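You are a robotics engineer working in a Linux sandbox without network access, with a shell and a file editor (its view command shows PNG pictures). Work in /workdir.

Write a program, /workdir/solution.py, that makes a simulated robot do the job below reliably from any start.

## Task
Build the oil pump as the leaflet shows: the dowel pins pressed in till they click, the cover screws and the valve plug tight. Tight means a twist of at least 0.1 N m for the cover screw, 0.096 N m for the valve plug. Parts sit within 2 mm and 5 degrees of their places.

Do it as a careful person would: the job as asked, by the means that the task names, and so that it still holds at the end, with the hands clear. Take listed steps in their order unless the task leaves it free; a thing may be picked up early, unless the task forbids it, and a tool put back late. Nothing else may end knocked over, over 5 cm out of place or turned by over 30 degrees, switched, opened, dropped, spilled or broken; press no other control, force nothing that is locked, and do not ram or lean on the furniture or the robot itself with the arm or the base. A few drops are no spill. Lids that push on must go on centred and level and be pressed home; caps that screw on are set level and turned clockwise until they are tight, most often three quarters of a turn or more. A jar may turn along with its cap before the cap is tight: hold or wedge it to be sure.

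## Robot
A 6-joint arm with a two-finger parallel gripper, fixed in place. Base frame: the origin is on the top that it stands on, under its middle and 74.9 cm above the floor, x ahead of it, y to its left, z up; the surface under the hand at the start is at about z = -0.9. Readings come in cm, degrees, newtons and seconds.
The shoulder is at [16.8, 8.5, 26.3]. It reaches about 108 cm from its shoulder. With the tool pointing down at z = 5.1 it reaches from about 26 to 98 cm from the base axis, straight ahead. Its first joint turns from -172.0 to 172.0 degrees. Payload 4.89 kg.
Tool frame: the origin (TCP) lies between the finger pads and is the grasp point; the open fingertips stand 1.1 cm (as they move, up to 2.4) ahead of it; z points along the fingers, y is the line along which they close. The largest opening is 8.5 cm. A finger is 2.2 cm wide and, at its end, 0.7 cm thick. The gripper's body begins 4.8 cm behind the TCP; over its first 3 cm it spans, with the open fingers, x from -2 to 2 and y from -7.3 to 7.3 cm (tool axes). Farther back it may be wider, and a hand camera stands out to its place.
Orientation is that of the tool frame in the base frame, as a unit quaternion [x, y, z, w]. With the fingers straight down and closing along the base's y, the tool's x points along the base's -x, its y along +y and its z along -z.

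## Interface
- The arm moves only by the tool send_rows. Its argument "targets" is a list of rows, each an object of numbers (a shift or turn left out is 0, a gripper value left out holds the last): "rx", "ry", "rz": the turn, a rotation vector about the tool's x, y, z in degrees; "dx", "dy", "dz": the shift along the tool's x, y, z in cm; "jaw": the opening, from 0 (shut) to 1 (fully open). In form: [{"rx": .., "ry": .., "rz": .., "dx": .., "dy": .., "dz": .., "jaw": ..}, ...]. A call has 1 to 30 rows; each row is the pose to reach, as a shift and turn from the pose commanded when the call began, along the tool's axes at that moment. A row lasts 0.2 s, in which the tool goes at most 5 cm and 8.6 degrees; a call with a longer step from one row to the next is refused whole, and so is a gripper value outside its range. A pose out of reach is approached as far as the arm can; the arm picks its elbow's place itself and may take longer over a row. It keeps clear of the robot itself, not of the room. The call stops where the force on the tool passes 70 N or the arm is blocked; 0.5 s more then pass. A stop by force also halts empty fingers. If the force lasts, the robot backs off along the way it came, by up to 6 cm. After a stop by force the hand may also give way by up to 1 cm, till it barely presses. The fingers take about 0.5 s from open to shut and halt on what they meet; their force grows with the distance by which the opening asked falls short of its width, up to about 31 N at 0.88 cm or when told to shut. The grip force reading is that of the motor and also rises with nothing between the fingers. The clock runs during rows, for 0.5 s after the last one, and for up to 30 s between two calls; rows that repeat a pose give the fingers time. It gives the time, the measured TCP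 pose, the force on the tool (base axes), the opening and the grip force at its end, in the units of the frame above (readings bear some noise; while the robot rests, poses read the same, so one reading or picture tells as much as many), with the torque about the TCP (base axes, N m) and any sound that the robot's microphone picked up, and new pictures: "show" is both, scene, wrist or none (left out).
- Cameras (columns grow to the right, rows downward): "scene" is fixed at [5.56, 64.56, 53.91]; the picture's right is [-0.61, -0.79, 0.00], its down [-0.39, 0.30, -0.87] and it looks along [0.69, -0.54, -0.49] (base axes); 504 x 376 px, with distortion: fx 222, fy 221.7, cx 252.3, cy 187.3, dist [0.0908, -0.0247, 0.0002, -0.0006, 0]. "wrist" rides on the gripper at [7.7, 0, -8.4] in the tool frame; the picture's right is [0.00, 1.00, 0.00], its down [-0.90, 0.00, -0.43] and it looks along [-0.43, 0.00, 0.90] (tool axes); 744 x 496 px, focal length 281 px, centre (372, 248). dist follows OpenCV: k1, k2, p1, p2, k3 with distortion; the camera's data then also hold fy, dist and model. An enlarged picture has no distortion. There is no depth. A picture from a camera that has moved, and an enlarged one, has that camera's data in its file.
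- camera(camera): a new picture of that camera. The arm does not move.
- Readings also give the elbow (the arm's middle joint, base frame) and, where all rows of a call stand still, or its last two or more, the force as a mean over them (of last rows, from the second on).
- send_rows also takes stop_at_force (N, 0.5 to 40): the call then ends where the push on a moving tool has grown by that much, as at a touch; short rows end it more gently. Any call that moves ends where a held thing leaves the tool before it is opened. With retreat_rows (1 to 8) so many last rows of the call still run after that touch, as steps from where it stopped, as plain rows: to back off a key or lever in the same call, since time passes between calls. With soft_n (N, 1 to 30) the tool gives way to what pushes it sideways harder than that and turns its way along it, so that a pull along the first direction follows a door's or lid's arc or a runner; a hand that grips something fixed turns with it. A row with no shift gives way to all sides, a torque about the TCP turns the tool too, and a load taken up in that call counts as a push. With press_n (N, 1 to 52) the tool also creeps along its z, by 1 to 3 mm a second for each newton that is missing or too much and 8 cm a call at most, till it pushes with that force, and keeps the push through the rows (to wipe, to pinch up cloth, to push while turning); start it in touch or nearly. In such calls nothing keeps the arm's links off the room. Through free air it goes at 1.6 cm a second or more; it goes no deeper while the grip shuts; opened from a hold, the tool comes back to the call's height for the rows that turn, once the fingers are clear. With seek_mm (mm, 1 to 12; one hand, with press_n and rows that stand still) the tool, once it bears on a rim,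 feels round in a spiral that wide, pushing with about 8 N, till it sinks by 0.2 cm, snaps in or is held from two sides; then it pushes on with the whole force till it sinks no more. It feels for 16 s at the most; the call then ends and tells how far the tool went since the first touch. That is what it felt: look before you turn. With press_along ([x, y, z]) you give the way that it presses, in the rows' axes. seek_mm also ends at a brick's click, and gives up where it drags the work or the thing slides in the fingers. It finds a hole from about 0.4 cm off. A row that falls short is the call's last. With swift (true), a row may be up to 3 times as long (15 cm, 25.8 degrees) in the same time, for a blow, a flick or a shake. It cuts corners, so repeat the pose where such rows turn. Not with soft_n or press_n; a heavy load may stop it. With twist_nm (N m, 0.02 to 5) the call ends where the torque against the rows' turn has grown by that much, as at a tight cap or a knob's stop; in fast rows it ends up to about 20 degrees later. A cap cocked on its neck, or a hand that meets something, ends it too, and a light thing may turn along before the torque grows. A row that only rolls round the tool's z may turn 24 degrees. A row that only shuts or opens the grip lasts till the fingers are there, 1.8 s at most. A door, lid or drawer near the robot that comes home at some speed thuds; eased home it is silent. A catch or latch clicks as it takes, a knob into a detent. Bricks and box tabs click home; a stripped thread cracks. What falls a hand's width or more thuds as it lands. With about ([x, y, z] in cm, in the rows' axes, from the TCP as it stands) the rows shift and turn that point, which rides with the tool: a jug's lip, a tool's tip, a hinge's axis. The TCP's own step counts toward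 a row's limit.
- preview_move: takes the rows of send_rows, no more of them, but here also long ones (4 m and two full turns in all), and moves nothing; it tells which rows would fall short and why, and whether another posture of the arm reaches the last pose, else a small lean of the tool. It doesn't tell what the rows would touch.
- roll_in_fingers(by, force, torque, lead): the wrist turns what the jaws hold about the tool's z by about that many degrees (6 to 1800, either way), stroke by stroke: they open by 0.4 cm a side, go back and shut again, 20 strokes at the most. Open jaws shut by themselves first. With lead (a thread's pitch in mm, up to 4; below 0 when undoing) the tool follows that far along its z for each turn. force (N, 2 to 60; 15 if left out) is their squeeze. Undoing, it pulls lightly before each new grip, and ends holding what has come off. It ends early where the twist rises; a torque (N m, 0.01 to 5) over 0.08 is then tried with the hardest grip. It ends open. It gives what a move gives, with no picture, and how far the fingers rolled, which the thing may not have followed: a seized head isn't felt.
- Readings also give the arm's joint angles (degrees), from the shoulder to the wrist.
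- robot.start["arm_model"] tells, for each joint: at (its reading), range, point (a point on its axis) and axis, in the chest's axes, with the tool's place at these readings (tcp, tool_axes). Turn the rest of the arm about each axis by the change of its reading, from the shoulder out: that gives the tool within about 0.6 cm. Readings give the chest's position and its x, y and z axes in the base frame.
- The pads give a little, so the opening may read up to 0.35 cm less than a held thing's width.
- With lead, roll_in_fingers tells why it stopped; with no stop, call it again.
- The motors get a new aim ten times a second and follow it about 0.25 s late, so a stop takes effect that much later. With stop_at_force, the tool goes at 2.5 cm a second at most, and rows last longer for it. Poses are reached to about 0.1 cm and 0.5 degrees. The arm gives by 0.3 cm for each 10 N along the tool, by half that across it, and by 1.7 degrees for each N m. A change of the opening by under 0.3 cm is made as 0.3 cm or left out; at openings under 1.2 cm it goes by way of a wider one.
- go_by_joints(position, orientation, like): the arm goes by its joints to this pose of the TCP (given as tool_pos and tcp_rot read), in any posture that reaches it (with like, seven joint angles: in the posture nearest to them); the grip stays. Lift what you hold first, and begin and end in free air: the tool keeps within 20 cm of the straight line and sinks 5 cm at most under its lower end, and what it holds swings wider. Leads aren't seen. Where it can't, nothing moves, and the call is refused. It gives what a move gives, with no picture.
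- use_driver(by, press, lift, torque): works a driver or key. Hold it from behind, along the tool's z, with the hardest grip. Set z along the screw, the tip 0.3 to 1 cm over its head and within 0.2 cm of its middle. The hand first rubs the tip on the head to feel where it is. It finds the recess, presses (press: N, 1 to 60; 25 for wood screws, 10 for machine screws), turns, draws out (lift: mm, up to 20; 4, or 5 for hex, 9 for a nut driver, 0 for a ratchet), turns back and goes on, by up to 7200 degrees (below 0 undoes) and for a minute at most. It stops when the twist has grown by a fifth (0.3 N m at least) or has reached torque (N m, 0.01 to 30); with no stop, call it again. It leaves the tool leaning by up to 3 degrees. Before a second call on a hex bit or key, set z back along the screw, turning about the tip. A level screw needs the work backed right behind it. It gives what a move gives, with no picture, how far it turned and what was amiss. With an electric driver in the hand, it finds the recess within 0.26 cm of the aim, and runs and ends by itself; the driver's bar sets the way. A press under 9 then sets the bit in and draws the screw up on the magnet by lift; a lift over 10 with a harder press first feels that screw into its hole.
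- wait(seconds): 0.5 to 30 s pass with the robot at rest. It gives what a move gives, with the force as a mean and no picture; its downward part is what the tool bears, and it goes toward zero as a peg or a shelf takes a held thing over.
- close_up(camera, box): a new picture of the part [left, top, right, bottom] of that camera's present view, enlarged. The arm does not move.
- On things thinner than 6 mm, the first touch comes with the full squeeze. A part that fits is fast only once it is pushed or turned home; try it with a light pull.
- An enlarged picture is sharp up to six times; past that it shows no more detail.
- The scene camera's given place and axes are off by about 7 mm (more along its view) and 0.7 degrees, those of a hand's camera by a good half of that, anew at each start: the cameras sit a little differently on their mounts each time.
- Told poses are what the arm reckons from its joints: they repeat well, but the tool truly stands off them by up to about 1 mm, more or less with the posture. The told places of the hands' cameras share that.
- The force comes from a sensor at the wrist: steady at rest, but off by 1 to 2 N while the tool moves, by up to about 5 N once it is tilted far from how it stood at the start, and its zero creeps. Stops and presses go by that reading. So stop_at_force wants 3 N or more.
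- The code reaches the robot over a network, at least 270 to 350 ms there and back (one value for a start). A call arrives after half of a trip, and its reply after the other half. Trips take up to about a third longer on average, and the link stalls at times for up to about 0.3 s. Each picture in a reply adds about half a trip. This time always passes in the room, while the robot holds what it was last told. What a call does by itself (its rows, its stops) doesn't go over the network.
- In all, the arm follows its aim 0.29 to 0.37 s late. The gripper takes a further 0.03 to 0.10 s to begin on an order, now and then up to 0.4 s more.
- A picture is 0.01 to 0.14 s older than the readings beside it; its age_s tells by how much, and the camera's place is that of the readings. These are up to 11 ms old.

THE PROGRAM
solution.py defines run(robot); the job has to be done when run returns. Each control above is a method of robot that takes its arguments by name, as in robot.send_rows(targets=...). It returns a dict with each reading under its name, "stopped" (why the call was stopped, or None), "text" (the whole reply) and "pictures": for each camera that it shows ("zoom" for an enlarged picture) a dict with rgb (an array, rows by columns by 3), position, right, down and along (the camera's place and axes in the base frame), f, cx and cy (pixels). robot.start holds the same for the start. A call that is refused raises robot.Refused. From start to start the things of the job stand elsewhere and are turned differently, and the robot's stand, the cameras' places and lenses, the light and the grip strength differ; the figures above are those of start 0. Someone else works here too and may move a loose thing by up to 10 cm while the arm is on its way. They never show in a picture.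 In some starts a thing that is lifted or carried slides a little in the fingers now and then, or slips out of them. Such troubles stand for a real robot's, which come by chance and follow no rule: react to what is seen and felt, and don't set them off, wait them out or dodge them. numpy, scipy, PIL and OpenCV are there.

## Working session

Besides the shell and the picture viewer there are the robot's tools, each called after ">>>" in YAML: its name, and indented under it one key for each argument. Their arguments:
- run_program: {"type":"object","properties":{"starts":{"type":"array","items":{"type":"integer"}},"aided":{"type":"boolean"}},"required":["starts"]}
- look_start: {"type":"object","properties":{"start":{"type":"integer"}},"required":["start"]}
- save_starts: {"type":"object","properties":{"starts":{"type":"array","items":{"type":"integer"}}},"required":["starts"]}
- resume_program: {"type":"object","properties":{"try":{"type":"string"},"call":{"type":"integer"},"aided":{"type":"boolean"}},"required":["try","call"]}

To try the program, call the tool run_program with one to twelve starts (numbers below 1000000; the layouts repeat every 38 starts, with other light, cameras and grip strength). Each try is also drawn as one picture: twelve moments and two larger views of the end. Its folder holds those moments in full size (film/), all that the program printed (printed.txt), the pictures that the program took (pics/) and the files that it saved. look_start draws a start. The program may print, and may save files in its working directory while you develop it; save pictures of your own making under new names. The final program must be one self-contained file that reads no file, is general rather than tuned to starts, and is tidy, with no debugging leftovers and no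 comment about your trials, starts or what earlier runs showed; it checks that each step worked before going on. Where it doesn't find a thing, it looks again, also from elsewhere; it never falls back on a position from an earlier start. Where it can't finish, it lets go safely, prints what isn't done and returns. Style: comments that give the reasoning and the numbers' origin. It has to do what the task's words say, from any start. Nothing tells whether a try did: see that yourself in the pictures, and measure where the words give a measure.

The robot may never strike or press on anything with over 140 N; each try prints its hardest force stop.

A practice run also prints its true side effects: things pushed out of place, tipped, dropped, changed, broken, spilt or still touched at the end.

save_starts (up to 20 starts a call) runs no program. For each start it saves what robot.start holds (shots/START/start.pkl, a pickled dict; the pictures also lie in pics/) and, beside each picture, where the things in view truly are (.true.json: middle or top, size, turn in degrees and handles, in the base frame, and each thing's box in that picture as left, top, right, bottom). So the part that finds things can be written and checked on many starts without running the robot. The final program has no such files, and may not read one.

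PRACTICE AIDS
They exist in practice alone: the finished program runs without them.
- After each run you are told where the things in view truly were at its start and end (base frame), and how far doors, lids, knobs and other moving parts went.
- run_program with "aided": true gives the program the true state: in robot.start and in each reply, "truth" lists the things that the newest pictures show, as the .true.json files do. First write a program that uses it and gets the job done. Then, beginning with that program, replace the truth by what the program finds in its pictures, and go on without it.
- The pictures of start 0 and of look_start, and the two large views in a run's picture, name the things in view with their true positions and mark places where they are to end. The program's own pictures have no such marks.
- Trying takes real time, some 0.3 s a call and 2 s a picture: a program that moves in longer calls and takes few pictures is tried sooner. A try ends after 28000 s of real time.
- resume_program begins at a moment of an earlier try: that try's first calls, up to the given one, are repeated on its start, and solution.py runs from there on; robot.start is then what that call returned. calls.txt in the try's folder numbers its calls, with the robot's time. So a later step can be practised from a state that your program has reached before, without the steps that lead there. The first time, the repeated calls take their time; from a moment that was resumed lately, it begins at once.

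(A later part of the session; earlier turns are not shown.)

```bash
cd /workdir && wc -l src/*.py && cat src/55_survey.py
```

```text
   153 src/00_head.py
   316 src/10_arm.py
   142 src/20_shapes.py
   255 src/30_vision.py
   272 src/40_things.py
   164 src/50_scout.py
   191 src/52_match.py
   298 src/55_survey.py
   283 src/60_grasp.py
   261 src/70_handle.py
   275 src/80_build.py
  2610 total
# ------------------------------------------------------------------------------------------------
# Finding things
# ------------------------------------------------------------------------------------------------

def is_blue(rgb):
    red, green, blue = np.moveaxis(rgb, -1, 0)
    return (blue > 1.4 * red + 6) & (blue > 1.15 * green)


def is_red(rgb):
    red, green, blue = np.moveaxis(rgb, -1, 0)
    return (red > 1.7 * green + 6) & (green < 1.45 * blue + 10)


def peaks(values, spacing, least, ridge=np.inf):
    """The (row, column) of each local maximum over least, the highest first. A ridge may be several
    peaks that have run together, so there places are given all over it."""
    summits = (values == ndimage.maximum_filter(values, spacing)) & (values > least)
    spots = np.argwhere(summits | (values > ridge))
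    found = []
    for spot in sorted(map(tuple, spots), key=lambda spot: -values[spot]):
        if all(length(np.subtract(spot, other)) > spacing / 2 for other in found):
            found.append(spot)
    return found


def patches(views, z, has_colour, width):
    """Places on a level where the views agree on a patch of a colour about so wide. What has that
    colour at another height, like the leaflet's drawings, falls elsewhere in each view."""
    tops = [TopView(view, shift(45, 0, z), (65, 100), 2) for view in views]
    votes = sum(has_colour(top.rgb) & top.usable for top in tops)
    share = (votes / np.maximum(sum(top.usable for top in tops), 2)) ** 2
    share = ndimage.gaussian_filter(share, 0.6 * width)
    return [tops[0].points[spot] for spot in peaks(share, int(2 * width), 0.04)]


def leaflet_in(views, side):
    """The leaflet's likeliest pose on the +y side of a level frame: the one whose outline, 42 by
    30 cm, has bright paper inside and something darker outside."""
    sheet = turn(X, 90 - LEAFLET_LEAN) @ shift(y=15)
    rim = np.vstack([np.linspace(a, b, 10)[1:-1] for a, b in
                     zip(rectangle(2, 2), np.roll(rectangle(2, 2), 1, 0))])
    inside, outside = (carried(sheet, np.c_[rim * (21 + by, 15 + by), 0 * rim[:, 0]])
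                       for by in (-1.3, 1.3))
    places = np.array([shift(x, y) for x in np.arange(-30, 40, 1.25)
                       for y in np.arange(10, 55, 1.25)])
    papers = [np.log(np.float32(ndimage.grey_closing(view.rgb.min(2), 9)) + 15) for view in views]
    best = []
    for yaw in range(-45, 46, 3):
        poses, score = side @ places @ turn(UP, yaw), 0
        for view, paper in zip(views, papers):
            within, without = carried(poses, inside), carried(poses, outside)
            contrast = view.sample(paper, within) - view.sample(paper, without)
            score += (np.tanh(3 * contrast) * view.shows(within) * view.shows(without)).mean(1)
        best.append((score.max(), poses[score.argmax()]))
    return best_of(best)[1]


def is_under(spot, things):
    """Whether a loose part among the things accounts for the spot."""
    return any(thing.covers(spot, 0.4) for thing in things if thing.kind.grips and not thing.fitted)


class Scout:
    """Finds the things on the bench and keeps the bench's list of them up to date."""

    def __init__(self, rover):
        self.rover, self.bench = rover, rover.bench
        self.bench_tint = 0.0
        self.driver_yaw = 0.0  # as it stood at first, and is to stand at the end

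    @property
    def work_area(self):
        return self.bench.pump @ shift(5, 0, -PUMP_HEIGHT)

    def survey(self):
        """Works its way down: each step finds the things that the next must keep clear of."""
        views = self.find_pump() + self.find_leaflet()
        self.bench.unseen = 11.0  # the screwdriver in its stand
        self.calibrate()
        sharp = self.overview(1)
        red, _, blue = np.median([view.rgb[::20, ::20] for view in sharp], (0, 1, 2)) + 5
        self.bench_tint = np.log(blue / red)
        self.find_fixtures(sharp, views)
        self.bench.unseen = 7.0  # the inner rotor on end; this stays, as parts may be moved
        self.sort_out(sharp, self.work_area, (55, 36))

    def find_pump(self):
        """Looks out for the blue base plate and checks each such patch against the pump's edges."""
        wide, ahead = [], heading(place_of(self.rover.arm.pose))
        for radius, azimuths in (52, (0, -25, 25)), (66, (55, 18, -18, -55)), (45, (-100, 100)):
            for azimuth in np.add(ahead, azimuths):
                with suppress(Setback):
                    self.rover.overlook(polar(radius, azimuth, 52), polar(radius + 8, azimuth),
                                        [azimuth + 180])
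                    wide.append(self.rover.wide_view())
            for spot in patches(wide, self.bench.floor, is_blue, 12)[:3]:
                with suppress(Setback):
                    guess = frame(spot + (0, 0, PUMP_HEIGHT - 0.5))
                    views = self.rover.views_of(spot, 12, 2, 48.0)
                    spins = [(turn(UP, yaw), [0.0]) for yaw in range(0, 360, 4)]
                    score, pose = search(PUMP.shape, views, guess, 8, 2.5, spins)[0]
                    if score > 0.3:
                        self.bench.add(PUMP, pose)
                        return wide
        raise Setback("the pump body was not found")

    def find_leaflet(self):
        """The leaflet is the one tall thing near. It faces the worker, who reads the plate's label
        from -y, so the other side of the pump is looked at first."""
        for quarter in 0, 90, -90, 180:
            side = self.bench.pump @ shift(z=-PUMP_HEIGHT) @ turn(UP, quarter)
            views = []
            for x in -12, 22, 5:
                with suppress(Setback):
                    self.rover.overlook(carried(side, (x, -2, 48)), carried(side, (5, 33, 12)),
                                        heading(side[:3, 1]) + np.arange(0, 360, 45))
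                    views.append(self.rover.wide_view())
                if len(views) > 1:
                    pose = leaflet_in(views, side)
                    pose = refine(LEAFLET.shape, views, pose, LEVEL_FREEDOM[:3], (1.5, 1, 0.7))
                    if agreement(LEAFLET.shape, views, pose, 0.8) > 0.5:
                        self.bench.add(LEAFLET, pose)
                        return views
        raise Setback("the leaflet was not found")

    def calibrate(self):
        """Fits the camera's mount and the pump's pose together, to pictures that differ in
        direction, distance and roll and that have the pump off their middle."""
        pump, = self.bench.all(PUMP)
        views = []
        for distance, aside in zip((42, 20, 22, 16, 18, 17, 40), (-5, 22, -22, 3, -12, 12, 5)):
            views = self.rover.views_of(carried(pump.pose, (2.5, 0, 0.8)), 6, 1, distance, views,
                                        aside=aside)
        spins = [(turn(UP, yaw), [0.0]) for yaw in np.arange(-6, 6.1, 1.5)]
        apparent = [search(PUMP_FACE, [view], pump.pose, 2.5, 10, spins)[0][1] for view in views]
        apparent = [refine(PUMP_FACE, [view], pose, LEVEL_FREEDOM, (0.3, 0.2, 0.12))
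                    for view, pose in zip(views, apparent)]
        marks = np.array(SCREW_HOLES + DOWEL_HOLES + [VALVE_MOUTH])

        def misses(change):
            pose = nudged(pump.pose, np.r_[0, 0, change[6:]])
            return np.r_[np.ravel([view.project(carried(pose, marks), nudged(view.pose, change))
                                   - view.project(carried(seen, marks))
                                   for view, seen in zip(views, apparent)]), 3 * change[:6]]

        change = least_squares(misses, np.zeros(10), loss="soft_l1", f_scale=2).x
        for view in views:
            view.remount(nudged(self.rover.mount, change))
        pose = refine(PUMP_FACE, views, nudged(pump.pose, np.r_[0, 0, change[6:]]), LEVEL_FREEDOM,
                      (0.1, 0.06, 0.05, 0.04, 0.04, 0.04), stiffness=0.01, with_mount=True)
        if agreement(PUMP_FACE, views, pose) < LIKELY:
            raise Setback("the pump's edges do not agree between the pictures")
        pump.pose, self.rover.mount = pose, np.linalg.inv(views[0].told) @ views[0].pose
        self.bench.floor = place_of(pose)[2] - PUMP_HEIGHT

    def overview(self, spread):
        """Six sharp pictures from round the work area, so that every nook shows in some of them."""
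        area, views = self.work_area, []
        stations = np.array([(-27, -10), (-27, 12), (0, 12), (27, 12), (27, -10), (0, -14)])
        for x, y in spread * stations:
            position, target = carried(area, [(x, y, 44), (0.7 * x, y * (1 - 1 / spread), 0)])
            with suppress(Setback):
                self.rover.overlook(position, target, heading(area[:3, 1]) + np.array([0, 180]))
                views.append(self.rover.sharp_view())
        return views

    def find_fixtures(self, views, wide):
        """Finds the two blocks, the screwdriver in its stand, and the grease tub."""
        floor = self.bench.floor
        for kind in ROTOR_BLOCK, SCREW_BLOCK:
            self.bench.add(kind, block_near(kind, views, self.work_area, (45, 25))[1])
        fits = [best_fit(STAND, views, spot, 3, [floor])  # under the screwdriver's red cap
                for spot in patches(views, floor + 9.5, is_red, 3)[:8]]
        if not fits:
            raise Setback("the screwdriver was not found")
        self.bench.add(STAND, best_of(fits)[1])
        _, driver = self.driver_in_stand(views)
        self.driver_yaw = heading(self.bench.add(DRIVER, driver).pose[:3, 0])
        for spot in patches(views + wide, floor + 11.5, is_red, 12):  # the tub's red lid
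            if all(length((spot - place_of(thing.pose))[:2]) > 15 for thing in self.bench.things):
                self.bench.add(TUB, shift(spot[0], spot[1], floor))

    def driver_in_stand(self, views):
        hole = carried(self.bench.pose_of(STAND), (0, 0, STAND_HEIGHT - STAND_DEPTH))
        return best_fit(DRIVER, views, hole, 1, [hole[2]], (0,))

    def follow_stand(self):
        """Finds the stand anew, as it is loose too, and the screwdriver if that was missing."""
        stand, = self.bench.all(STAND)
        views = self.rover.views_of(place_of(stand.pose), 12, 3, 32.0, without=[stand])
        merit, pose = block_near(STAND, views, stand.pose, 12)
        if merit > agreement(STAND.shape, views, stand.pose):
            stand.pose = pose
        if DRIVER in self.missing():
            merit, pose = self.driver_in_stand(views)
            if merit > LIKELY:
                self.bench.add(DRIVER, pose)

    def missing(self):
        return [kind for kind, count in WANTED.items() if len(self.bench.all(kind)) < count]

    def recognise(self, kinds, views, spot, reach, terrain, odd=False):
        """The (merit, kind, pose) that fits best near the spot, going by edges and by colour."""
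        grounds = terrain.height(spot + np.c_[np.vstack([circle(0.5), circle(1.3)]), np.zeros(80)])
        grounds = np.unique(grounds[grounds <= max(spot[2], grounds.min())].round(1))
        fits = []
        for kind in kinds:
            tilts = kind.odd_tilts if odd else kind.tilts
            within = reach or kind.shape.size + 0.2
            merit, pose = best_fit(kind, views, spot, within, grounds, tilts, FAINT)
            tint = tint_of(views, pose) - self.bench_tint
            off_colour = max(kind.tints[0] - tint, tint - kind.tints[1], 0)
            possible = rests_on(terrain, kind, pose) and not self.bench.is_bare_face(kind, pose)
            fits.append((merit * np.exp(-(off_colour / 0.3) ** 2) * possible, kind, pose))
        return best_of(fits)

    def guess_at(self, views, centre, reach):
        """What each strange spot may be, the surest first. A spot that looks like nothing is given
        the size of the inner rotor, the largest of the slim parts."""
        terrain, merits = self.bench.terrain(0), {}
        for spot in strange_spots(views, self.bench, centre, reach):
            likely = [guess for guess in merits if merits[guess] > LIKELY]
            if len(merits) == 40 or is_under(spot, likely):
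                continue
            if len(best := views_on(views, spot, terrain)) > 1:
                merit, kind, pose = self.recognise(self.missing(), best, spot, None, terrain)
                guess = Thing(kind, pose) if merit > FAINT else Thing(INNER_ROTOR, frame(spot))
                merits[guess] = merit
        return sorted(merits, key=merits.get, reverse=True)

    def sort_out(self, views, centre, reach):
        """Takes a close look at whatever the views show that may be a missing part."""
        in_vain = []
        for guess in self.guess_at(views, centre, reach):
            spot = place_of(guess.pose)
            if not self.missing() or len(in_vain) == 7:
                break
            if is_under(spot, self.bench.things) or any(length(spot - p) < 1.5 for p in in_vain):
                continue
            with suppress(Setback):
                if not self.examine(spot, guess.kind.shape.size):
                    in_vain.append(spot)

    def examine(self, spot, size):
        """Looks at a spot from close by; gives the missing part that is there, if any."""
        views, terrain = self.rover.views_of(spot, size + 0.5), self.bench.terrain(0)
        fits = [self.recognise(self.missing(), views, spot, None, terrain)]
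        if fits[0][0] < SURE:
            fits.append(self.recognise(self.missing(), views, spot, None, terrain, odd=True))
        merit, kind, pose = best_of(fits)
        return self.bench.add(kind, pose) if merit > LIKELY else None

    def look_round(self, spot):
        self.sort_out(self.rover.views_of(spot, 11, 5, 30.0), frame(spot), (16, 16))

    def look_over(self, spread):
        self.sort_out(self.overview(spread), self.work_area, (55 * spread, 36 * spread))

    def find(self, kind, near=None):
        """A loose thing of the kind. If none is known, looks round the place where it was last,
        round the pump and into its shaded corners, where a dark part hardly shows from afar; then
        over the whole bench, and behind the things that may hide it."""
        pump, blocks = self.bench.pump, self.bench.all(STAND, ROTOR_BLOCK, SCREW_BLOCK)
        looks = [(self.follow_stand,)] if kind is DRIVER else []
        looks += [(self.look_round, near)] if near is not None else []
        looks += [(self.look_round, carried(pump, (2.5, 0, -3)))]
        looks += [(self.examine, carried(pump, (*corner, PLATE_TOP + 0.6)), 1.5)
                  for corner in DUCT_CORNERS]
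        looks += [(self.look_over, 1)]
        looks += [(self.look_round, place_of(block.pose)) for block in blocks]
        looks += [(self.look_over, spread) for spread in (1.4, 0.7, 1.2)]
        for look, *where in looks:
            if not self.bench.loose(kind):
                with suppress(Setback):
                    look(*where)
        if not self.bench.loose(kind):
            raise Lost(f"no {kind.name} was found")
        return self.bench.loose(kind)[-1]

    def locate(self, thing):
        """Measures a thing's pose from close by; false if it is no longer there."""
        kind, spot = thing.kind, place_of(thing.pose)
        views = self.rover.views_of(spot, kind.shape.size + 0.5, without=[thing])
        terrain = self.bench.terrain(0, [thing])
        pose = refine(thing.shape, views, thing.pose, freedom_of(kind))
        fits = [self.recognise([kind], views, spot, 2.0, terrain, odd) for odd in (False, True)]
        if not self.bench.is_bare_face(kind, pose):
            fits.append((agreement(thing.shape, views, pose), pose))
        if kind is DRIVER:
            fits.append(self.driver_in_stand(views))
        merit, *_, pose = best_of(fits)
        if merit > LIKELY:  # of the turns that look alike, the nearest keeps track of its sides
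            turns = [pose @ turn(UP, yaw) for yaw in np.arange(0, 360, kind.period or 360)]
            thing.pose = min(turns, key=lambda turned: turned_by(turned, thing.pose))
        return merit > LIKELY
```

```bash
cd /workdir && head -60 runs/058_start26973/log.txt | cut -c1-220; ls runs/058_start26973; ls runs/058_start26973/d | head -100
```

```text
[0 0] STEP finding the things
[43 64] calibrated [63.08  1.85  5.64] first [ 0.63  0.46 -0.12] t0.0 h0 y-0.3 [-0.12  0.19  0.24] [-0.11 -0.08  0.23] [0.62 0.67 0.73 0.65 0.58 0.73 0.61]
[91 101] sort_out (55, 36) ['outer rotor', 'inner rotor', 'dowel pin', 'cover', 'cover screw', 'relief plunger', 'relief spring', 'valve plug']
[100 144]  examine [ 15.5 -17.1  -5.1] [(0.72, 'relief spring')] [ 15.45 -17.07  -4.95] t1.1 h-86 y-140.3
[109 156]  examine [-10.2  10.4  -5.9] [(0.67, 'cover')] [-10.21  10.36  -5.94] t0.1 h39 y-158.5
[118 167]  examine [  8.  -13.5  -4.9] [(0.84, 'valve plug')] [  7.99 -13.58  -4.92] t0.2 h-173 y-131.4
[127 178]  examine [-20.   -4.8  -2. ] [(0.83, 'outer rotor')] [-19.95  -4.81  -1.94] t0.2 h-29 y-140.5
[136 188]  examine [-1.2 12.9 -5.7] [(0.67, 'dowel pin')] [-1.23 12.86 -5.64] t86.2 h-95 y-96.8
[145 198]  examine [ 7.8 -3.6 -4.9] [(0.2, 'dowel pin'), (0.0, 'dowel pin')] NOTHING
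[154 209]  examine [ 2.6 10.7 -3.1] [(0.7, 'inner rotor')] [ 2.61 10.6  -3.07] t0.2 h-68 y-132.3
[163 220]  examine [ 23.2 -12.7  -5.6] [(0.63, 'cover screw')] [ 23.14 -12.78  -5.64] t80.7 h-129 y-130.4
[172 231]  examine [15.1  6.4 -5.5] [(0.69, 'cover screw')] [15.2   6.36 -5.6 ] t80.5 h9 y9.7
[181 242]  examine [29.8 16.4 -5.7] [(0.46, 'cover screw'), (0.32, 'cover screw')] [29.73 16.17 -5.67] t81.3 h-39 y-40.4
[190 253]  examine [ 3.4 19.  -5. ] [(0.73, 'relief plunger')] [ 3.37 18.92 -5.  ] t0.7 h101 y-140.3
[199 265]  examine [  3.5 -10.2  -5.7] [(0.87, 'dowel pin')] [  3.81 -10.58  -5.58] t89.7 h30 y29.9
[199 265]   still missing []
[199 265] STEP the outer rotor
[208 275]  locate outer rotor True 0.81 [-19.98  -4.8   -1.95] t0.2 h12 y-140.5 moved 0.03
[210 275]  grasp w5.0 open6.5 lean0 tilt0 cam0.0 tipmid [ 0.   -0.    0.21]
[214 287]    hover [0.03 0.05 0.06] 0.84
[221 299]    in hand [ 0.    0.01 -0.04] [0. 0. 0.] 0.79 4.99
[221 299]    mark [0.04 0.01 0.07] 0.48
[223 305]    feel False [ 0.   -0.02  0.  ] F[-0.3, 0.1, -1.1] Tz0.0 o4.99 
[234 318]  seated outer rotor 0.72 [-0.02 -0.05 -1.26] t0.6 h-144 y1.9
[234 318] STEP the inner rotor
[243 328]  locate inner rotor True 0.64 [ 2.58 10.56 -3.07] t0.3 h-10 y-132.3 moved 0.05
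[245 328]  grasp w1.2 open2.7 lean0 tilt0 cam0.0 tipmid [0.   0.   1.38]
[249 336]    hover [-0.03 -0.02  0.02] 0.68
[254 345]    ! None stopped in row 10: the held thing left the tool; the commanded pose is now the measured on [] [1.43 6.83 9.85] t179.6 h140 y-82.3 F[-0.5, -0.3, 0.8] Tz0.0 o0.0 
[254 345] SETBACK a move ended early: stopped in row 10: the held thing left the tool; the commanded pose is now the measured on 
[255 347] STEP the inner rotor
[264 358]  locate inner rotor False 0.10 [ 1.4   6.92 -2.42] t0.4 h-40 y-82.3 moved 0.00
[279 376] sort_out (16, 16) ['inner rotor']
[288 388]  examine [-4.9 14.1 -4.8] [(0.67, 'inner rotor')] [-4.78 14.07 -4.77] t93.9 h20 y-176.5
[288 388]   still missing []
[297 399]  locate inner rotor True 0.61 [-4.79 14.08 -4.76] t85.7 h-160 y12.2 moved 0.01
[299 399]  grasp w1.2 open2.7 lean75 tilt11 cam0.2 tipmid [-0.42 -0.    2.7 ]
[303 408]    hover [-0.05 -0.02  0.05] 0.75
[310 424]    in hand [-0.12 -0.03  0.21] [-3. -9. -2.] 0.78 1.2
[310 424]    mark [ 0.03  0.11 -0.02] 0.73
[314 430]    in hand [-0.01  0.01 -0.04] [-0. -0. -0.] 0.80 1.2
[314 430]    mark [-0.02 -0.01 -0.04] 0.77
[316 440]    feel True [0.02 0.02 0.11] F[-1.8, -0.6, 0.8] Tz0.12 o1.2 
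[327 455]  seated inner rotor 0.63 [ 0.33  0.01 -1.24] t1.2 h174 y3.1
[327 455] STEP dowel pin 1
[336 466]  locate dowel pin True 0.87 [  3.81 -10.59  -5.54] t90.2 h-150 y-48.5 moved 0.05
[338 466]  grasp w0.77 open2.3 lean30 tilt60 cam0.9 tipmid [-0.66  0.   -0.11]
[342 478]    hover [ 0.02 -0.06 -0.05] 0.88
[349 491]    in hand [-0.   -0.01 -0.02] [ 0. -1. -0.] 0.74 0.81
[349 491]    mark [-0.06  0.05  0.02] 0.52
[351 496]    feel True [0.02 0.   0.16] F[-0.2, -1.0, -1.6] Tz0.12 o0.81 
[362 509]  seated dowel pin 0.72 [3.27 1.53 0.74] t0.2 h-32 y0.0
[366 515]    hover [-0.   -0.01  0.02] 0.86
[374 528]    ! None None [] [3.23 1.55 2.72] t179.7 h81 y70.0 F[-2.2, 0.1, 9.6] Tz0.0 o0.81 snap
[386 540]  seated dowel pin 0.80 [3.23 1.48 0.14] t2.6 h98 y-0.0
[386 540] STEP dowel pin 2
[395 552]  locate dowel pin False 0.06 [-1.23 12.86 -5.64] t86.2 h-95 y-96.8 moved 0.00
[410 572] sort_out (16, 16) ['dowel pin']
[419 583]  examine [-3.4  7.2 -5.8] [(0.22, 'dowel pin'), (0.0, 'dowel pin')] NOTHING
[428 594]  examine [ 5.9  0.3 -1.6] [(0.0, 'dowel pin'), (0.0, 'dowel pin')] NOTHING
calls.txt
d
film
film.png
log.txt
pics
printed.txt
solution.py
0091_sort.pkl
0100_examine.pkl
0109_examine.pkl
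0118_examine.pkl
0127_examine.pkl
0136_examine.pkl
0145_examine.pkl
0154_examine.pkl
0163_examine.pkl
0172_examine.pkl
0181_examine.pkl
0190_examine.pkl
0199_examine.pkl
0199_sorted.pkl
0199_step.pkl
0208_locate.pkl
0214_hover.pkl
0221_hand.pkl
0234_seat.pkl
0234_step.pkl
0243_locate.pkl
0249_hover.pkl
0255_step.pkl
0264_locate.pkl
0279_sort.pkl
0288_examine.pkl
0288_sorted.pkl
0297_locate.pkl
0303_hover.pkl
0310_hand.pkl
0314_hand.pkl
0327_seat.pkl
0327_step.pkl
0336_locate.pkl
0342_hover.pkl
0349_hand.pkl
0362_seat.pkl
0366_hover.pkl
0386_seat.pkl
0386_step.pkl
0395_locate.pkl
0410_sort.pkl
0419_examine.pkl
0428_examine.pkl
0437_examine.pkl
0446_examine.pkl
0455_examine.pkl
0455_sorted.pkl
0470_sort.pkl
0479_examine.pkl
0488_examine.pkl
0497_examine.pkl
0506_examine.pkl
0515_examine.pkl
0515_sorted.pkl
0524_examine.pkl
0533_examine.pkl
0542_examine.pkl
0551_examine.pkl
0599_sort.pkl
0608_examine.pkl
0617_examine.pkl
0626_examine.pkl
0635_examine.pkl
0644_examine.pkl
0653_examine.pkl
0662_examine.pkl
0662_sorted.pkl
0677_sort.pkl
0686_examine.pkl
0686_sorted.pkl
0701_sort.pkl
0710_examine.pkl
0719_examine.pkl
0728_examine.pkl
0737_examine.pkl
0737_sorted.pkl
0752_sort.pkl
0761_examine.pkl
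0770_examine.pkl
0779_examine.pkl
0788_examine.pkl
0797_examine.pkl
0806_examine.pkl
0806_sorted.pkl
0856_sort.pkl
0865_examine.pkl
0874_examine.pkl
0883_examine.pkl
0892_examine.pkl
0901_examine.pkl
0910_examine.pkl
0919_examine.pkl
0919_sorted.pkl
0967_sort.pkl
0976_examine.pkl
0985_examine.pkl
0994_examine.pkl
1003_examine.pkl
1012_examine.pkl
```

```bash
cd /workdir && cat src/52_match.py src/50_scout.py
```

```text
# ------------------------------------------------------------------------------------------------
# Recognising things
# ------------------------------------------------------------------------------------------------

# Close pictures show about 0.6 to 0.9 of a true thing's edges, and up to 0.4 of a wrong one's.
# Bare wood and the bench's stains stay under FAINT.
SURE, LIKELY, FAINT = 0.55, 0.42, 0.25


def best_of(fits):
    return max(fits, key=lambda fit: fit[0])


def search_scale(kind):
    """Pixels per cm at which a kind is searched for: it is then some 35 pixels across."""
    return float(np.clip(17 / kind.shape.size, 4.5, 15))


@functools.lru_cache(maxsize=None)
def attitudes_of(kind, tilts):
    """Rotations that cover these tilts in steps of three pixels, each with the height at which the
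    thing's origin then is over what it rests on."""
    def angles(span, radius):
        count = round(np.radians(span) * radius * search_scale(kind) / 3)
        return np.linspace(0, span, max(1, count), endpoint=False)

    shape, rotations = kind.shape, []
    for tilt in tilts:
        spins = angles(kind.period, shape.girth * (0.6 if tilt % 180 else 1))
        yaws = angles(0 if tilt % 180 == 0 else 180 if kind.flips and tilt == 90 else 360,
                      shape.size)
        rotations += [turn(UP, yaw) @ turn(Y, tilt) @ turn(UP, spin)
                      for spin in spins for yaw in yaws]
    return [(rotation, -carried(rotation, shape.corners)[:, 2].min()) for rotation in rotations]


def freedom_of(kind):
    return LEVEL_FREEDOM if not kind.grips else FULL_FREEDOM if kind.period else ROUND_FREEDOM


def best_fit(kind, views, spot, reach, grounds, tilts=None, least=0.0):
    """The (agreement, pose) of a kind that rests on one of these heights within reach of the spot.
    What scores under least in the coarse search is not looked at closely."""
    attitudes = attitudes_of(kind, tilts or kind.tilts)
    middle = np.mean(grounds) + np.mean([height for _, height in attitudes])
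    attitudes = [(rotation, np.add(grounds, height - middle)) for rotation, height in attitudes]
    scale, origin = search_scale(kind), shift(spot[0], spot[1], middle)
    found = search(kind.shape, views, origin, reach, scale, attitudes, keep=4)
    fits, ranges = [(0.0, found[0][1])], np.geomspace(2 / scale, 0.04, 5)
    for score, pose in found:
        if score > max(least, 0.85 * found[0][0]):
            pose = refine(kind.shape, views, pose, freedom_of(kind), ranges)
            fits.append((agreement(kind.shape, views, pose), pose))
    return best_of(fits)


def block_near(kind, views, centre, reach):
    """The (agreement, pose) of a wooden block within reach of a level frame on the bench."""
    spins = [(turn(UP, yaw), [0.0]) for yaw in range(0, min(kind.period, 180), 5)]
    _, rough = search(kind.shape, views, centre, reach, 2, spins)[0]
    return best_fit(kind, views, place_of(rough), 3, [place_of(centre)[2]])


def seated_fit(kind, shape, views, pose):
    """The (agreement, pose) of a part that is at the pose or stands up to 2 cm proud of it."""
    spins = [(rotation, np.arange(-0.6, 2.01, 0.1)) for rotation, _ in attitudes_of(kind, (0,))]
    found = search(shape, views, pose, 0.4, 2 * search_scale(kind), spins, keep=2)
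    poses = [refine(shape, views, start, freedom_of(kind), stiffness=5)
             for start in (pose, *(start for _, start in found))]
    return best_of((agreement(shape, views, pose), pose) for pose in poses)


def slid_poses(kind, view, tool, inner):
    """A coarse search for a held thing among the slides and swivels that the pads allow."""
    def steps(reach, size):
        return np.arange(-(reach // size), reach // size + 1) * size

    shape, scale = kind.shape, min(30, 3.5 * search_scale(kind))
    plane = frame(place_of(tool @ inner), view.pose[:3, :3])
    facing = TopView(view, plane, 2 * shape.size + 2, scale)
    responses, found = facing.responses(), []
    sight = place_of(inner - CAMERA) * (1, 0, 1)  # along it, a slide shows only as a change of size
    reach, swing = 0.7 + 0.25 * shape.size, 45 / shape.size
    slides = np.array([frame(across * np.cross(Y, unit(sight)) + along * unit(sight))
                       for across in steps(reach, 2 / scale)
                       for along in steps(reach, 2 / scale * length(sight) / shape.size)])
    for swivel, spin in itertools.product(
            steps(swing, np.degrees(2.5 / scale / shape.size)),
            steps(min(kind.period / 2, swing), np.degrees(3 / scale / shape.girth))):
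        turned = frame(place_of(inner), (turn(Y, swivel) @ inner @ turn(UP, spin))[:3, :3])
        points, ways, weights = shape.template(tool @ turned, view.eye)
        poses = tool @ slides @ turned
        pixels, directions = facing.strokes(poses, points, ways)
        columns, rows = np.moveaxis(np.clip(np.rint(pixels).astype(int), 0, 2 * facing.half), -1, 0)
        shown = np.maximum(facing.usable[rows, columns] @ weights, 0.5 * weights.sum())
        scores = responses[directions, rows, columns] @ weights / shown
        scores = scores - 0.03 * length(place_of(slides))
        found += [(scores[k], poses[k]) for k in np.argsort(scores)[-5:]]
    return [pose for _, pose in distinct(found, 12, 0.3, 15 / shape.size)]


def in_fingers(kind, view, tool, inner):
    """The (agreement, pose) of a held thing. Of two fits that are about as good, the one that has
    slid less is taken."""
    def merit(fit):
        slid = 0.1 * apart(fit[1], was) + 0.004 * angle_between(axis_of(fit[1]), axis_of(was))
        return fit[0] - slid + 0.03 * (slid < 0.03)

    was, (x, y, z) = tool @ inner, inner[:3, :3]  # the tool's axes in the thing's frame
    play = np.array([np.r_[y, 0 * y], np.r_[0 * x, x], np.r_[0 * z, z]]
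                    + [FULL_FREEDOM[2]] * bool(kind.period))
    poses = [refine(kind.shape, [view], pose, play, np.geomspace(0.2, 0.05, 8), stiffness=2)
             for pose in slid_poses(kind, view, tool, inner)]
    poses += [moved(was, 0.1 * way) for way in (0 * X, *view.pose[:3, :2].T, *-view.pose[:3, :2].T)]
    poses = [refine(kind.shape, [view], pose, freedom_of(kind), stiffness=ONE_VIEW)
             for pose in poses]
    return max(((agreement(kind.shape, [view], pose), pose) for pose in poses), key=merit)


def rests_on(terrain, kind, pose):
    """Whether a pose is possible: neither sunk into what is there nor hovering over it."""
    corners = carried(pose, kind.shape.corners)
    core = corners + 0.3 * (corners.mean(0) - corners) * (1, 1, 0)
    sunk = -np.percentile(core[:, 2] - terrain.height(core), 10)
    return sunk < 0.35 and terrain.gap(corners) < 0.6


def in_sight(view, points, terrain):
    """Which of the points the picture shows, with nothing known in between."""
    ways = unit(view.eye - points)
    seen = view.shows(points)
    for along in np.geomspace(0.25, 30, 18):
        ahead = points + along * ways
        seen &= ahead[..., 2] > terrain.height(ahead)
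    return seen


def views_on(views, spot, terrain, count=4):
    """The views that show a spot best: unhindered, large and from different directions."""
    around = spot + np.c_[np.vstack([circle(0.3, count=4), circle(0.7, count=8)]), np.zeros(12)]
    in_the_open = terrain.gap(spot[None]) > 0
    around = around[around[:, 2] > terrain.height(around)] if in_the_open else spot[None]
    shares = np.array([in_sight(view, np.vstack([around, spot]), terrain).mean() for view in views])
    merits = {view: 2 * share + 0.4 * np.log(view.scale_at(spot))
              for view, share in zip(views, shares) if share > 0.6 * shares.max()}
    chosen = []
    while merits and len(chosen) < count:
        chosen.append(max(merits, key=lambda view: merits[view] + min(
            [angle_between(view.eye - spot, other.eye - spot) for other in chosen] + [45]) / 60))
        del merits[chosen[-1]]
    return chosen


def strange_spots(views, bench, centre, reach):
    """Places within reach (x, y) of a level frame where the views show edges of all directions that
    belong to no known thing, the most striking first."""
    terrain, points = bench.terrain(0), grid(centre, reach, 0.25)
    points[..., 2] = terrain.height(points) + 0.6
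    total = count = 0
    for view in views:
        scale = view.focal / (view.eye[2] - bench.floor)
        known = np.zeros(view.usable.shape, np.uint8)
        for thing in bench.things:
            edges = carried(thing.pose, thing.kind.shape.edges(thing.pose, view.eye)[0])
            for pixel in view.project(edges[view.shows(edges)]):
                cv2.circle(known, np.rint(pixel).astype(int), round(0.2 * scale), 1, -1)
            if thing.kind is LEAFLET or (thing.kind.grips and not thing.fitted):
                for solid in thing.solids():
                    view.paint(known, solid, 1)
        field = edge_field(view.rgb, view.usable > known, max(0.9, scale / 25))
        # Over a window of a small part's size, edges of one direction add up; others cancel out.
        layers = np.float32(np.dstack([np.abs(field), field.real, field.imag]))
        for window in 1.3, 1.0:
            layers = cv2.blur(layers, (round(window * scale),) * 2)
        size, real, imaginary = cv2.split(layers)
        seen = in_sight(view, points, terrain)
        total += seen * np.sqrt(view.sample(size - np.hypot(real, imaginary), points).clip(0))
        count += seen
    score = ndimage.gaussian_filter(total / (count + 0.5), 1) ** 2
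    score -= np.median(score[count > 0])  # what the camera's grain gives everywhere
    score[length((points - place_of(bench.pump))[..., :2]) < 2.3] = 0  # the ports in the pocket
    return [points[spot] for spot in peaks(score, 13, 0.05, 0.11)]


def tint_of(views, pose):
    """How much bluer than red the middle of a thing is, as a logarithm."""
    points = carried(pose, np.outer(np.linspace(-0.6, 0.8, 15), UP))[None]
    red, _, blue = np.median(np.vstack([view.sample(view.rgb, points)[0] for view in views]), 0) + 5
    return np.log(blue / red)


# ------------------------------------------------------------------------------------------------
# Carrying the camera about
# ------------------------------------------------------------------------------------------------

@functools.lru_cache(maxsize=None)
def cameras_round_origin(distance, slant):
    """Camera poses that face the origin from up to slant off the plumb line, in all rolls."""
    sights = [(0, 0)] + list(itertools.product(range(0, 360, 30), slant * np.array([0.35, 0.7, 1])))
    return np.array([turn(UP, azimuth) @ turn(Y, zenith) @ shift(z=distance) @ turn(X, 180)
                     @ turn(UP, roll) for azimuth, zenith in sights for roll in range(0, 360, 30)])


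class Rover:
    """Takes the hand from place to place over the bench, and takes the pictures."""

    def __init__(self, arm, bench):
        self.arm, self.bench = arm, bench
        self.mount = np.eye(4)  # how the camera truly sits, against its told pose
        self.lens = arm.robot.start["pictures"]["wrist"]
        self.hold = None

    def load(self):
        hold = self.hold
        return [carried(hold.inner, hold.thing.kind.shape.corners[::3])] if hold else []

    def terrain(self, room):
        return self.bench.terrain(room, [self.hold.thing] if self.hold else [])

    def headroom(self, poses, opening=0.0):
        """How far each pose is above the least height for travelling."""
        opening = self.arm.opening if self.hold else opening
        return self.terrain(TRAVEL_ROOM).clearance(poses, opening, self.load()) - TRAVEL_HEIGHT

    def travel(self, goal, opening=0.0):
        """Goes there clear of everything. Empty jaws take the opening; shut, they hide least."""
        arm = self.arm
        arm.ease_off()
        terrain, widest = self.terrain(TRAVEL_ROOM), max(arm.opening, opening)
        sunk = -terrain.gap(carried(arm.aim, fingertips(arm.opening)))
        if sunk > 0 and not self.hold:  # the jaws must not shut again on what they have let go
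            arm.lift(sunk + 0.5)
        for stops in [goal], [upright(arm.aim), upright(goal), goal]:
            legs = [route(a, b, terrain, widest, self.load())
                    for a, b in zip([arm.aim] + stops, stops)]
            if all(legs) and arm.would_reach(sum(legs, [])):
                return arm.glide(sum(legs, []), None if self.hold else opening)
        raise NoWay("there is no free way to a pose")

    def approach(self, goal, opening=0.0):
        """Travels to over the goal and feels its way down, as something may have been put there."""
        headroom = self.headroom(goal, opening)[0]
        if np.isinf(headroom):
            raise NoWay("a pose is out of reach")
        nearly_there = apart(self.arm.aim, goal) < 1.5 and turned_by(self.arm.aim, goal) < 8
        if not (self.hold and nearly_there):
            self.travel(raised(goal, max(0.5, -headroom)), opening)
        if self.arm.feel(goal, 6, step=1.0):
            raise Setback("the hand met something on its way down")

    def view(self, picture):
        hand = [prism(outline, (low - 0.05, high + 0.05))
                for outline, low, high in hand_parts(self.arm.opening)[:-2]]
        return View(picture, self.mount, [carried(self.arm.pose, part) for part in hand])

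    def mask_load(self, view):
        for solid in self.hold.thing.kind.shape.solids if self.hold else []:
            view.paint(view.usable, carried(self.arm.pose @ self.hold.inner, 1.04 * solid), 0)

    def wide_view(self):
        return self.view(self.arm.call("camera", camera="wrist")["pictures"]["wrist"])

    def enlarged(self, box):
        reply = self.arm.call("close_up", camera="wrist", box=[int(side) for side in box])
        return reply["pictures"]["zoom"]

    def close_view(self, target, width):
        """A picture of so many cm round the target; more than six times enlarged is no sharper."""
        whole = np.array(self.lens["rgb"].shape[1::-1])
        local = carried(inverse(self.arm.pose @ CAMERA @ self.mount), target)
        size = whole * np.clip(self.lens["f"] * width / local[2] / whole[0], 1 / 6, 1)
        corner = (whole - size) / 2 + self.lens["f"] * local[:2] / local[2]
        corner = np.clip(corner, 0, whole - size)
        return self.view(self.enlarged([*corner, *(corner + size)]))

    def sharp_view(self):
        """The two thirds of the picture that the hand leaves free, pieced together at three times
        the size."""
        height, width = self.lens["rgb"].shape[:2]
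        focal, centre = 3 * self.lens["f"], 3 * np.array([self.lens["cx"], self.lens["cy"]])
        rgb = np.zeros((2 * height, 3 * width, 3), np.uint8)
        for left, top in itertools.product((0, width, 2 * width), (0, height)):
            corner = np.array([left, top])
            box = np.r_[np.floor(corner / 3), np.ceil((corner + (width, height)) / 3)]
            tile = self.enlarged(box)
            scale = focal / tile["f"]
            offset = centre - corner - 0.5 - scale * (np.array([tile["cx"], tile["cy"]]) - 0.5)
            piece = cv2.warpAffine(np.float32(tile["rgb"]), np.c_[scale * np.eye(2), offset],
                                   (width, height), borderMode=cv2.BORDER_REPLICATE)
            if left or top:  # each piece is exposed by itself, so it is matched to its neighbour
                seam = (rgb[top - 1, left:left + width], piece[0]) if top else (
                    rgb[:height, left - 1], piece[:, 0])
                piece *= np.median((seam[0] + 1.0) / (seam[1] + 1))
            rgb[top:top + height, left:left + width] = np.minimum(piece + 0.5, 255)
        return self.view(tile | {"rgb": rgb, "f": focal, "cx": centre[0], "cy": centre[1]})

    def views_of(self, target, size, count=3, distance=22.0, earlier=(), without=(), aside=0.0,
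                 slant=40):
        """Pictures of a thing of this radius from directions that nothing blocks, up to slant off
        the plumb line and 40 degrees apart if that can be had.

        The camera aims low, so that the thing shows above the fingertips; with aside it also aims
        so many degrees to one side, and takes a new roll."""
        cameras = np.vstack([cameras_round_origin(distance + more, slant) for more in (0, 4, 10)])
        poses = (frame(target) @ cameras @ turn(X, -min(heading((distance, size)), 16))
                 @ turn(Y, aside) @ inverse(CAMERA))
        poses = poses[axis_of(poses)[:, 2] < -0.6]
        poses = poses[self.headroom(poses) > 0]
        eyes = place_of(poses @ CAMERA)
        sights = unit(eyes - target)
        spots = target + np.c_[circle(min(size, 0.7), count=6), np.full(6, 0.15)]
        rays = spots[:, None] + sights[:, None, None] * np.geomspace(0.3, distance, 30)[:, None]
        hidden = (self.bench.terrain(0, without).gap(rays) < 0).mean(1)
        drawback = 500 * hidden + 12 * length(eyes - target)  # as degrees of joint travel
        views = list(earlier)
        for _ in range(min(count + 12, len(poses))):
            steps = np.abs(joints_for(poses) - np.nan_to_num(joints_for(self.arm.aim)))
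            cost = drawback + (steps * (2, 2, 1.5, 1, 1, 1)).max(1)
            for view in views:
                spread = np.degrees(np.arccos(np.clip(sights @ unit(view.eye - target), -1, 1)))
                cost += 8 * np.maximum(40 - spread, 0)
                if aside:
                    cost += 150 * (poses[:, :3, 1] @ view.pose[:3, 0])
            drawback[cost.argmin()] = np.inf
            try:
                self.travel(poses[cost.argmin()])
            except NoWay:
                continue
            views.append(self.close_view(target, 3 * size + 3))
            self.mask_load(views[-1])
            if len(views) == len(earlier) + count:
                break
        if len(views) == len(earlier):
            raise Setback("the camera cannot be brought near")
        return views

    def overlook(self, position, target, yaws):
        """Holds the camera high over position, or as near to it as the arm gets, with the target in
        the middle of the picture's free part, which is 13 degrees off the fingers' direction."""
        offset = (position - SHOULDER) * (1, 1, 0)
        easiest = position - offset + 55 * unit(offset)
        now = np.nan_to_num(joints_for(self.arm.aim))
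        for share, rise in itertools.product((0, 0.2, 0.4, 0.6, 0.8, 1), (0, 4, 8, 12)):
            eye = position + share * (easiest - position) + rise * UP
            sight = unit(target - eye)
            swing = turn(unit(np.cross(-UP, sight)), angle_between(-UP, sight))
            hands = np.array([hand_down((0, 0, 0), yaw, 13) for yaw in yaws])
            poses = frame(eye) @ swing @ hands @ frame(-place_of(CAMERA))
            for pose in sorted(poses[self.headroom(poses) > 0],
                               key=lambda pose: np.abs(joints_for(pose) - now).max()):
                with suppress(NoWay):
                    return self.travel(pose)
        raise Setback("the camera cannot be brought over the bench")
```

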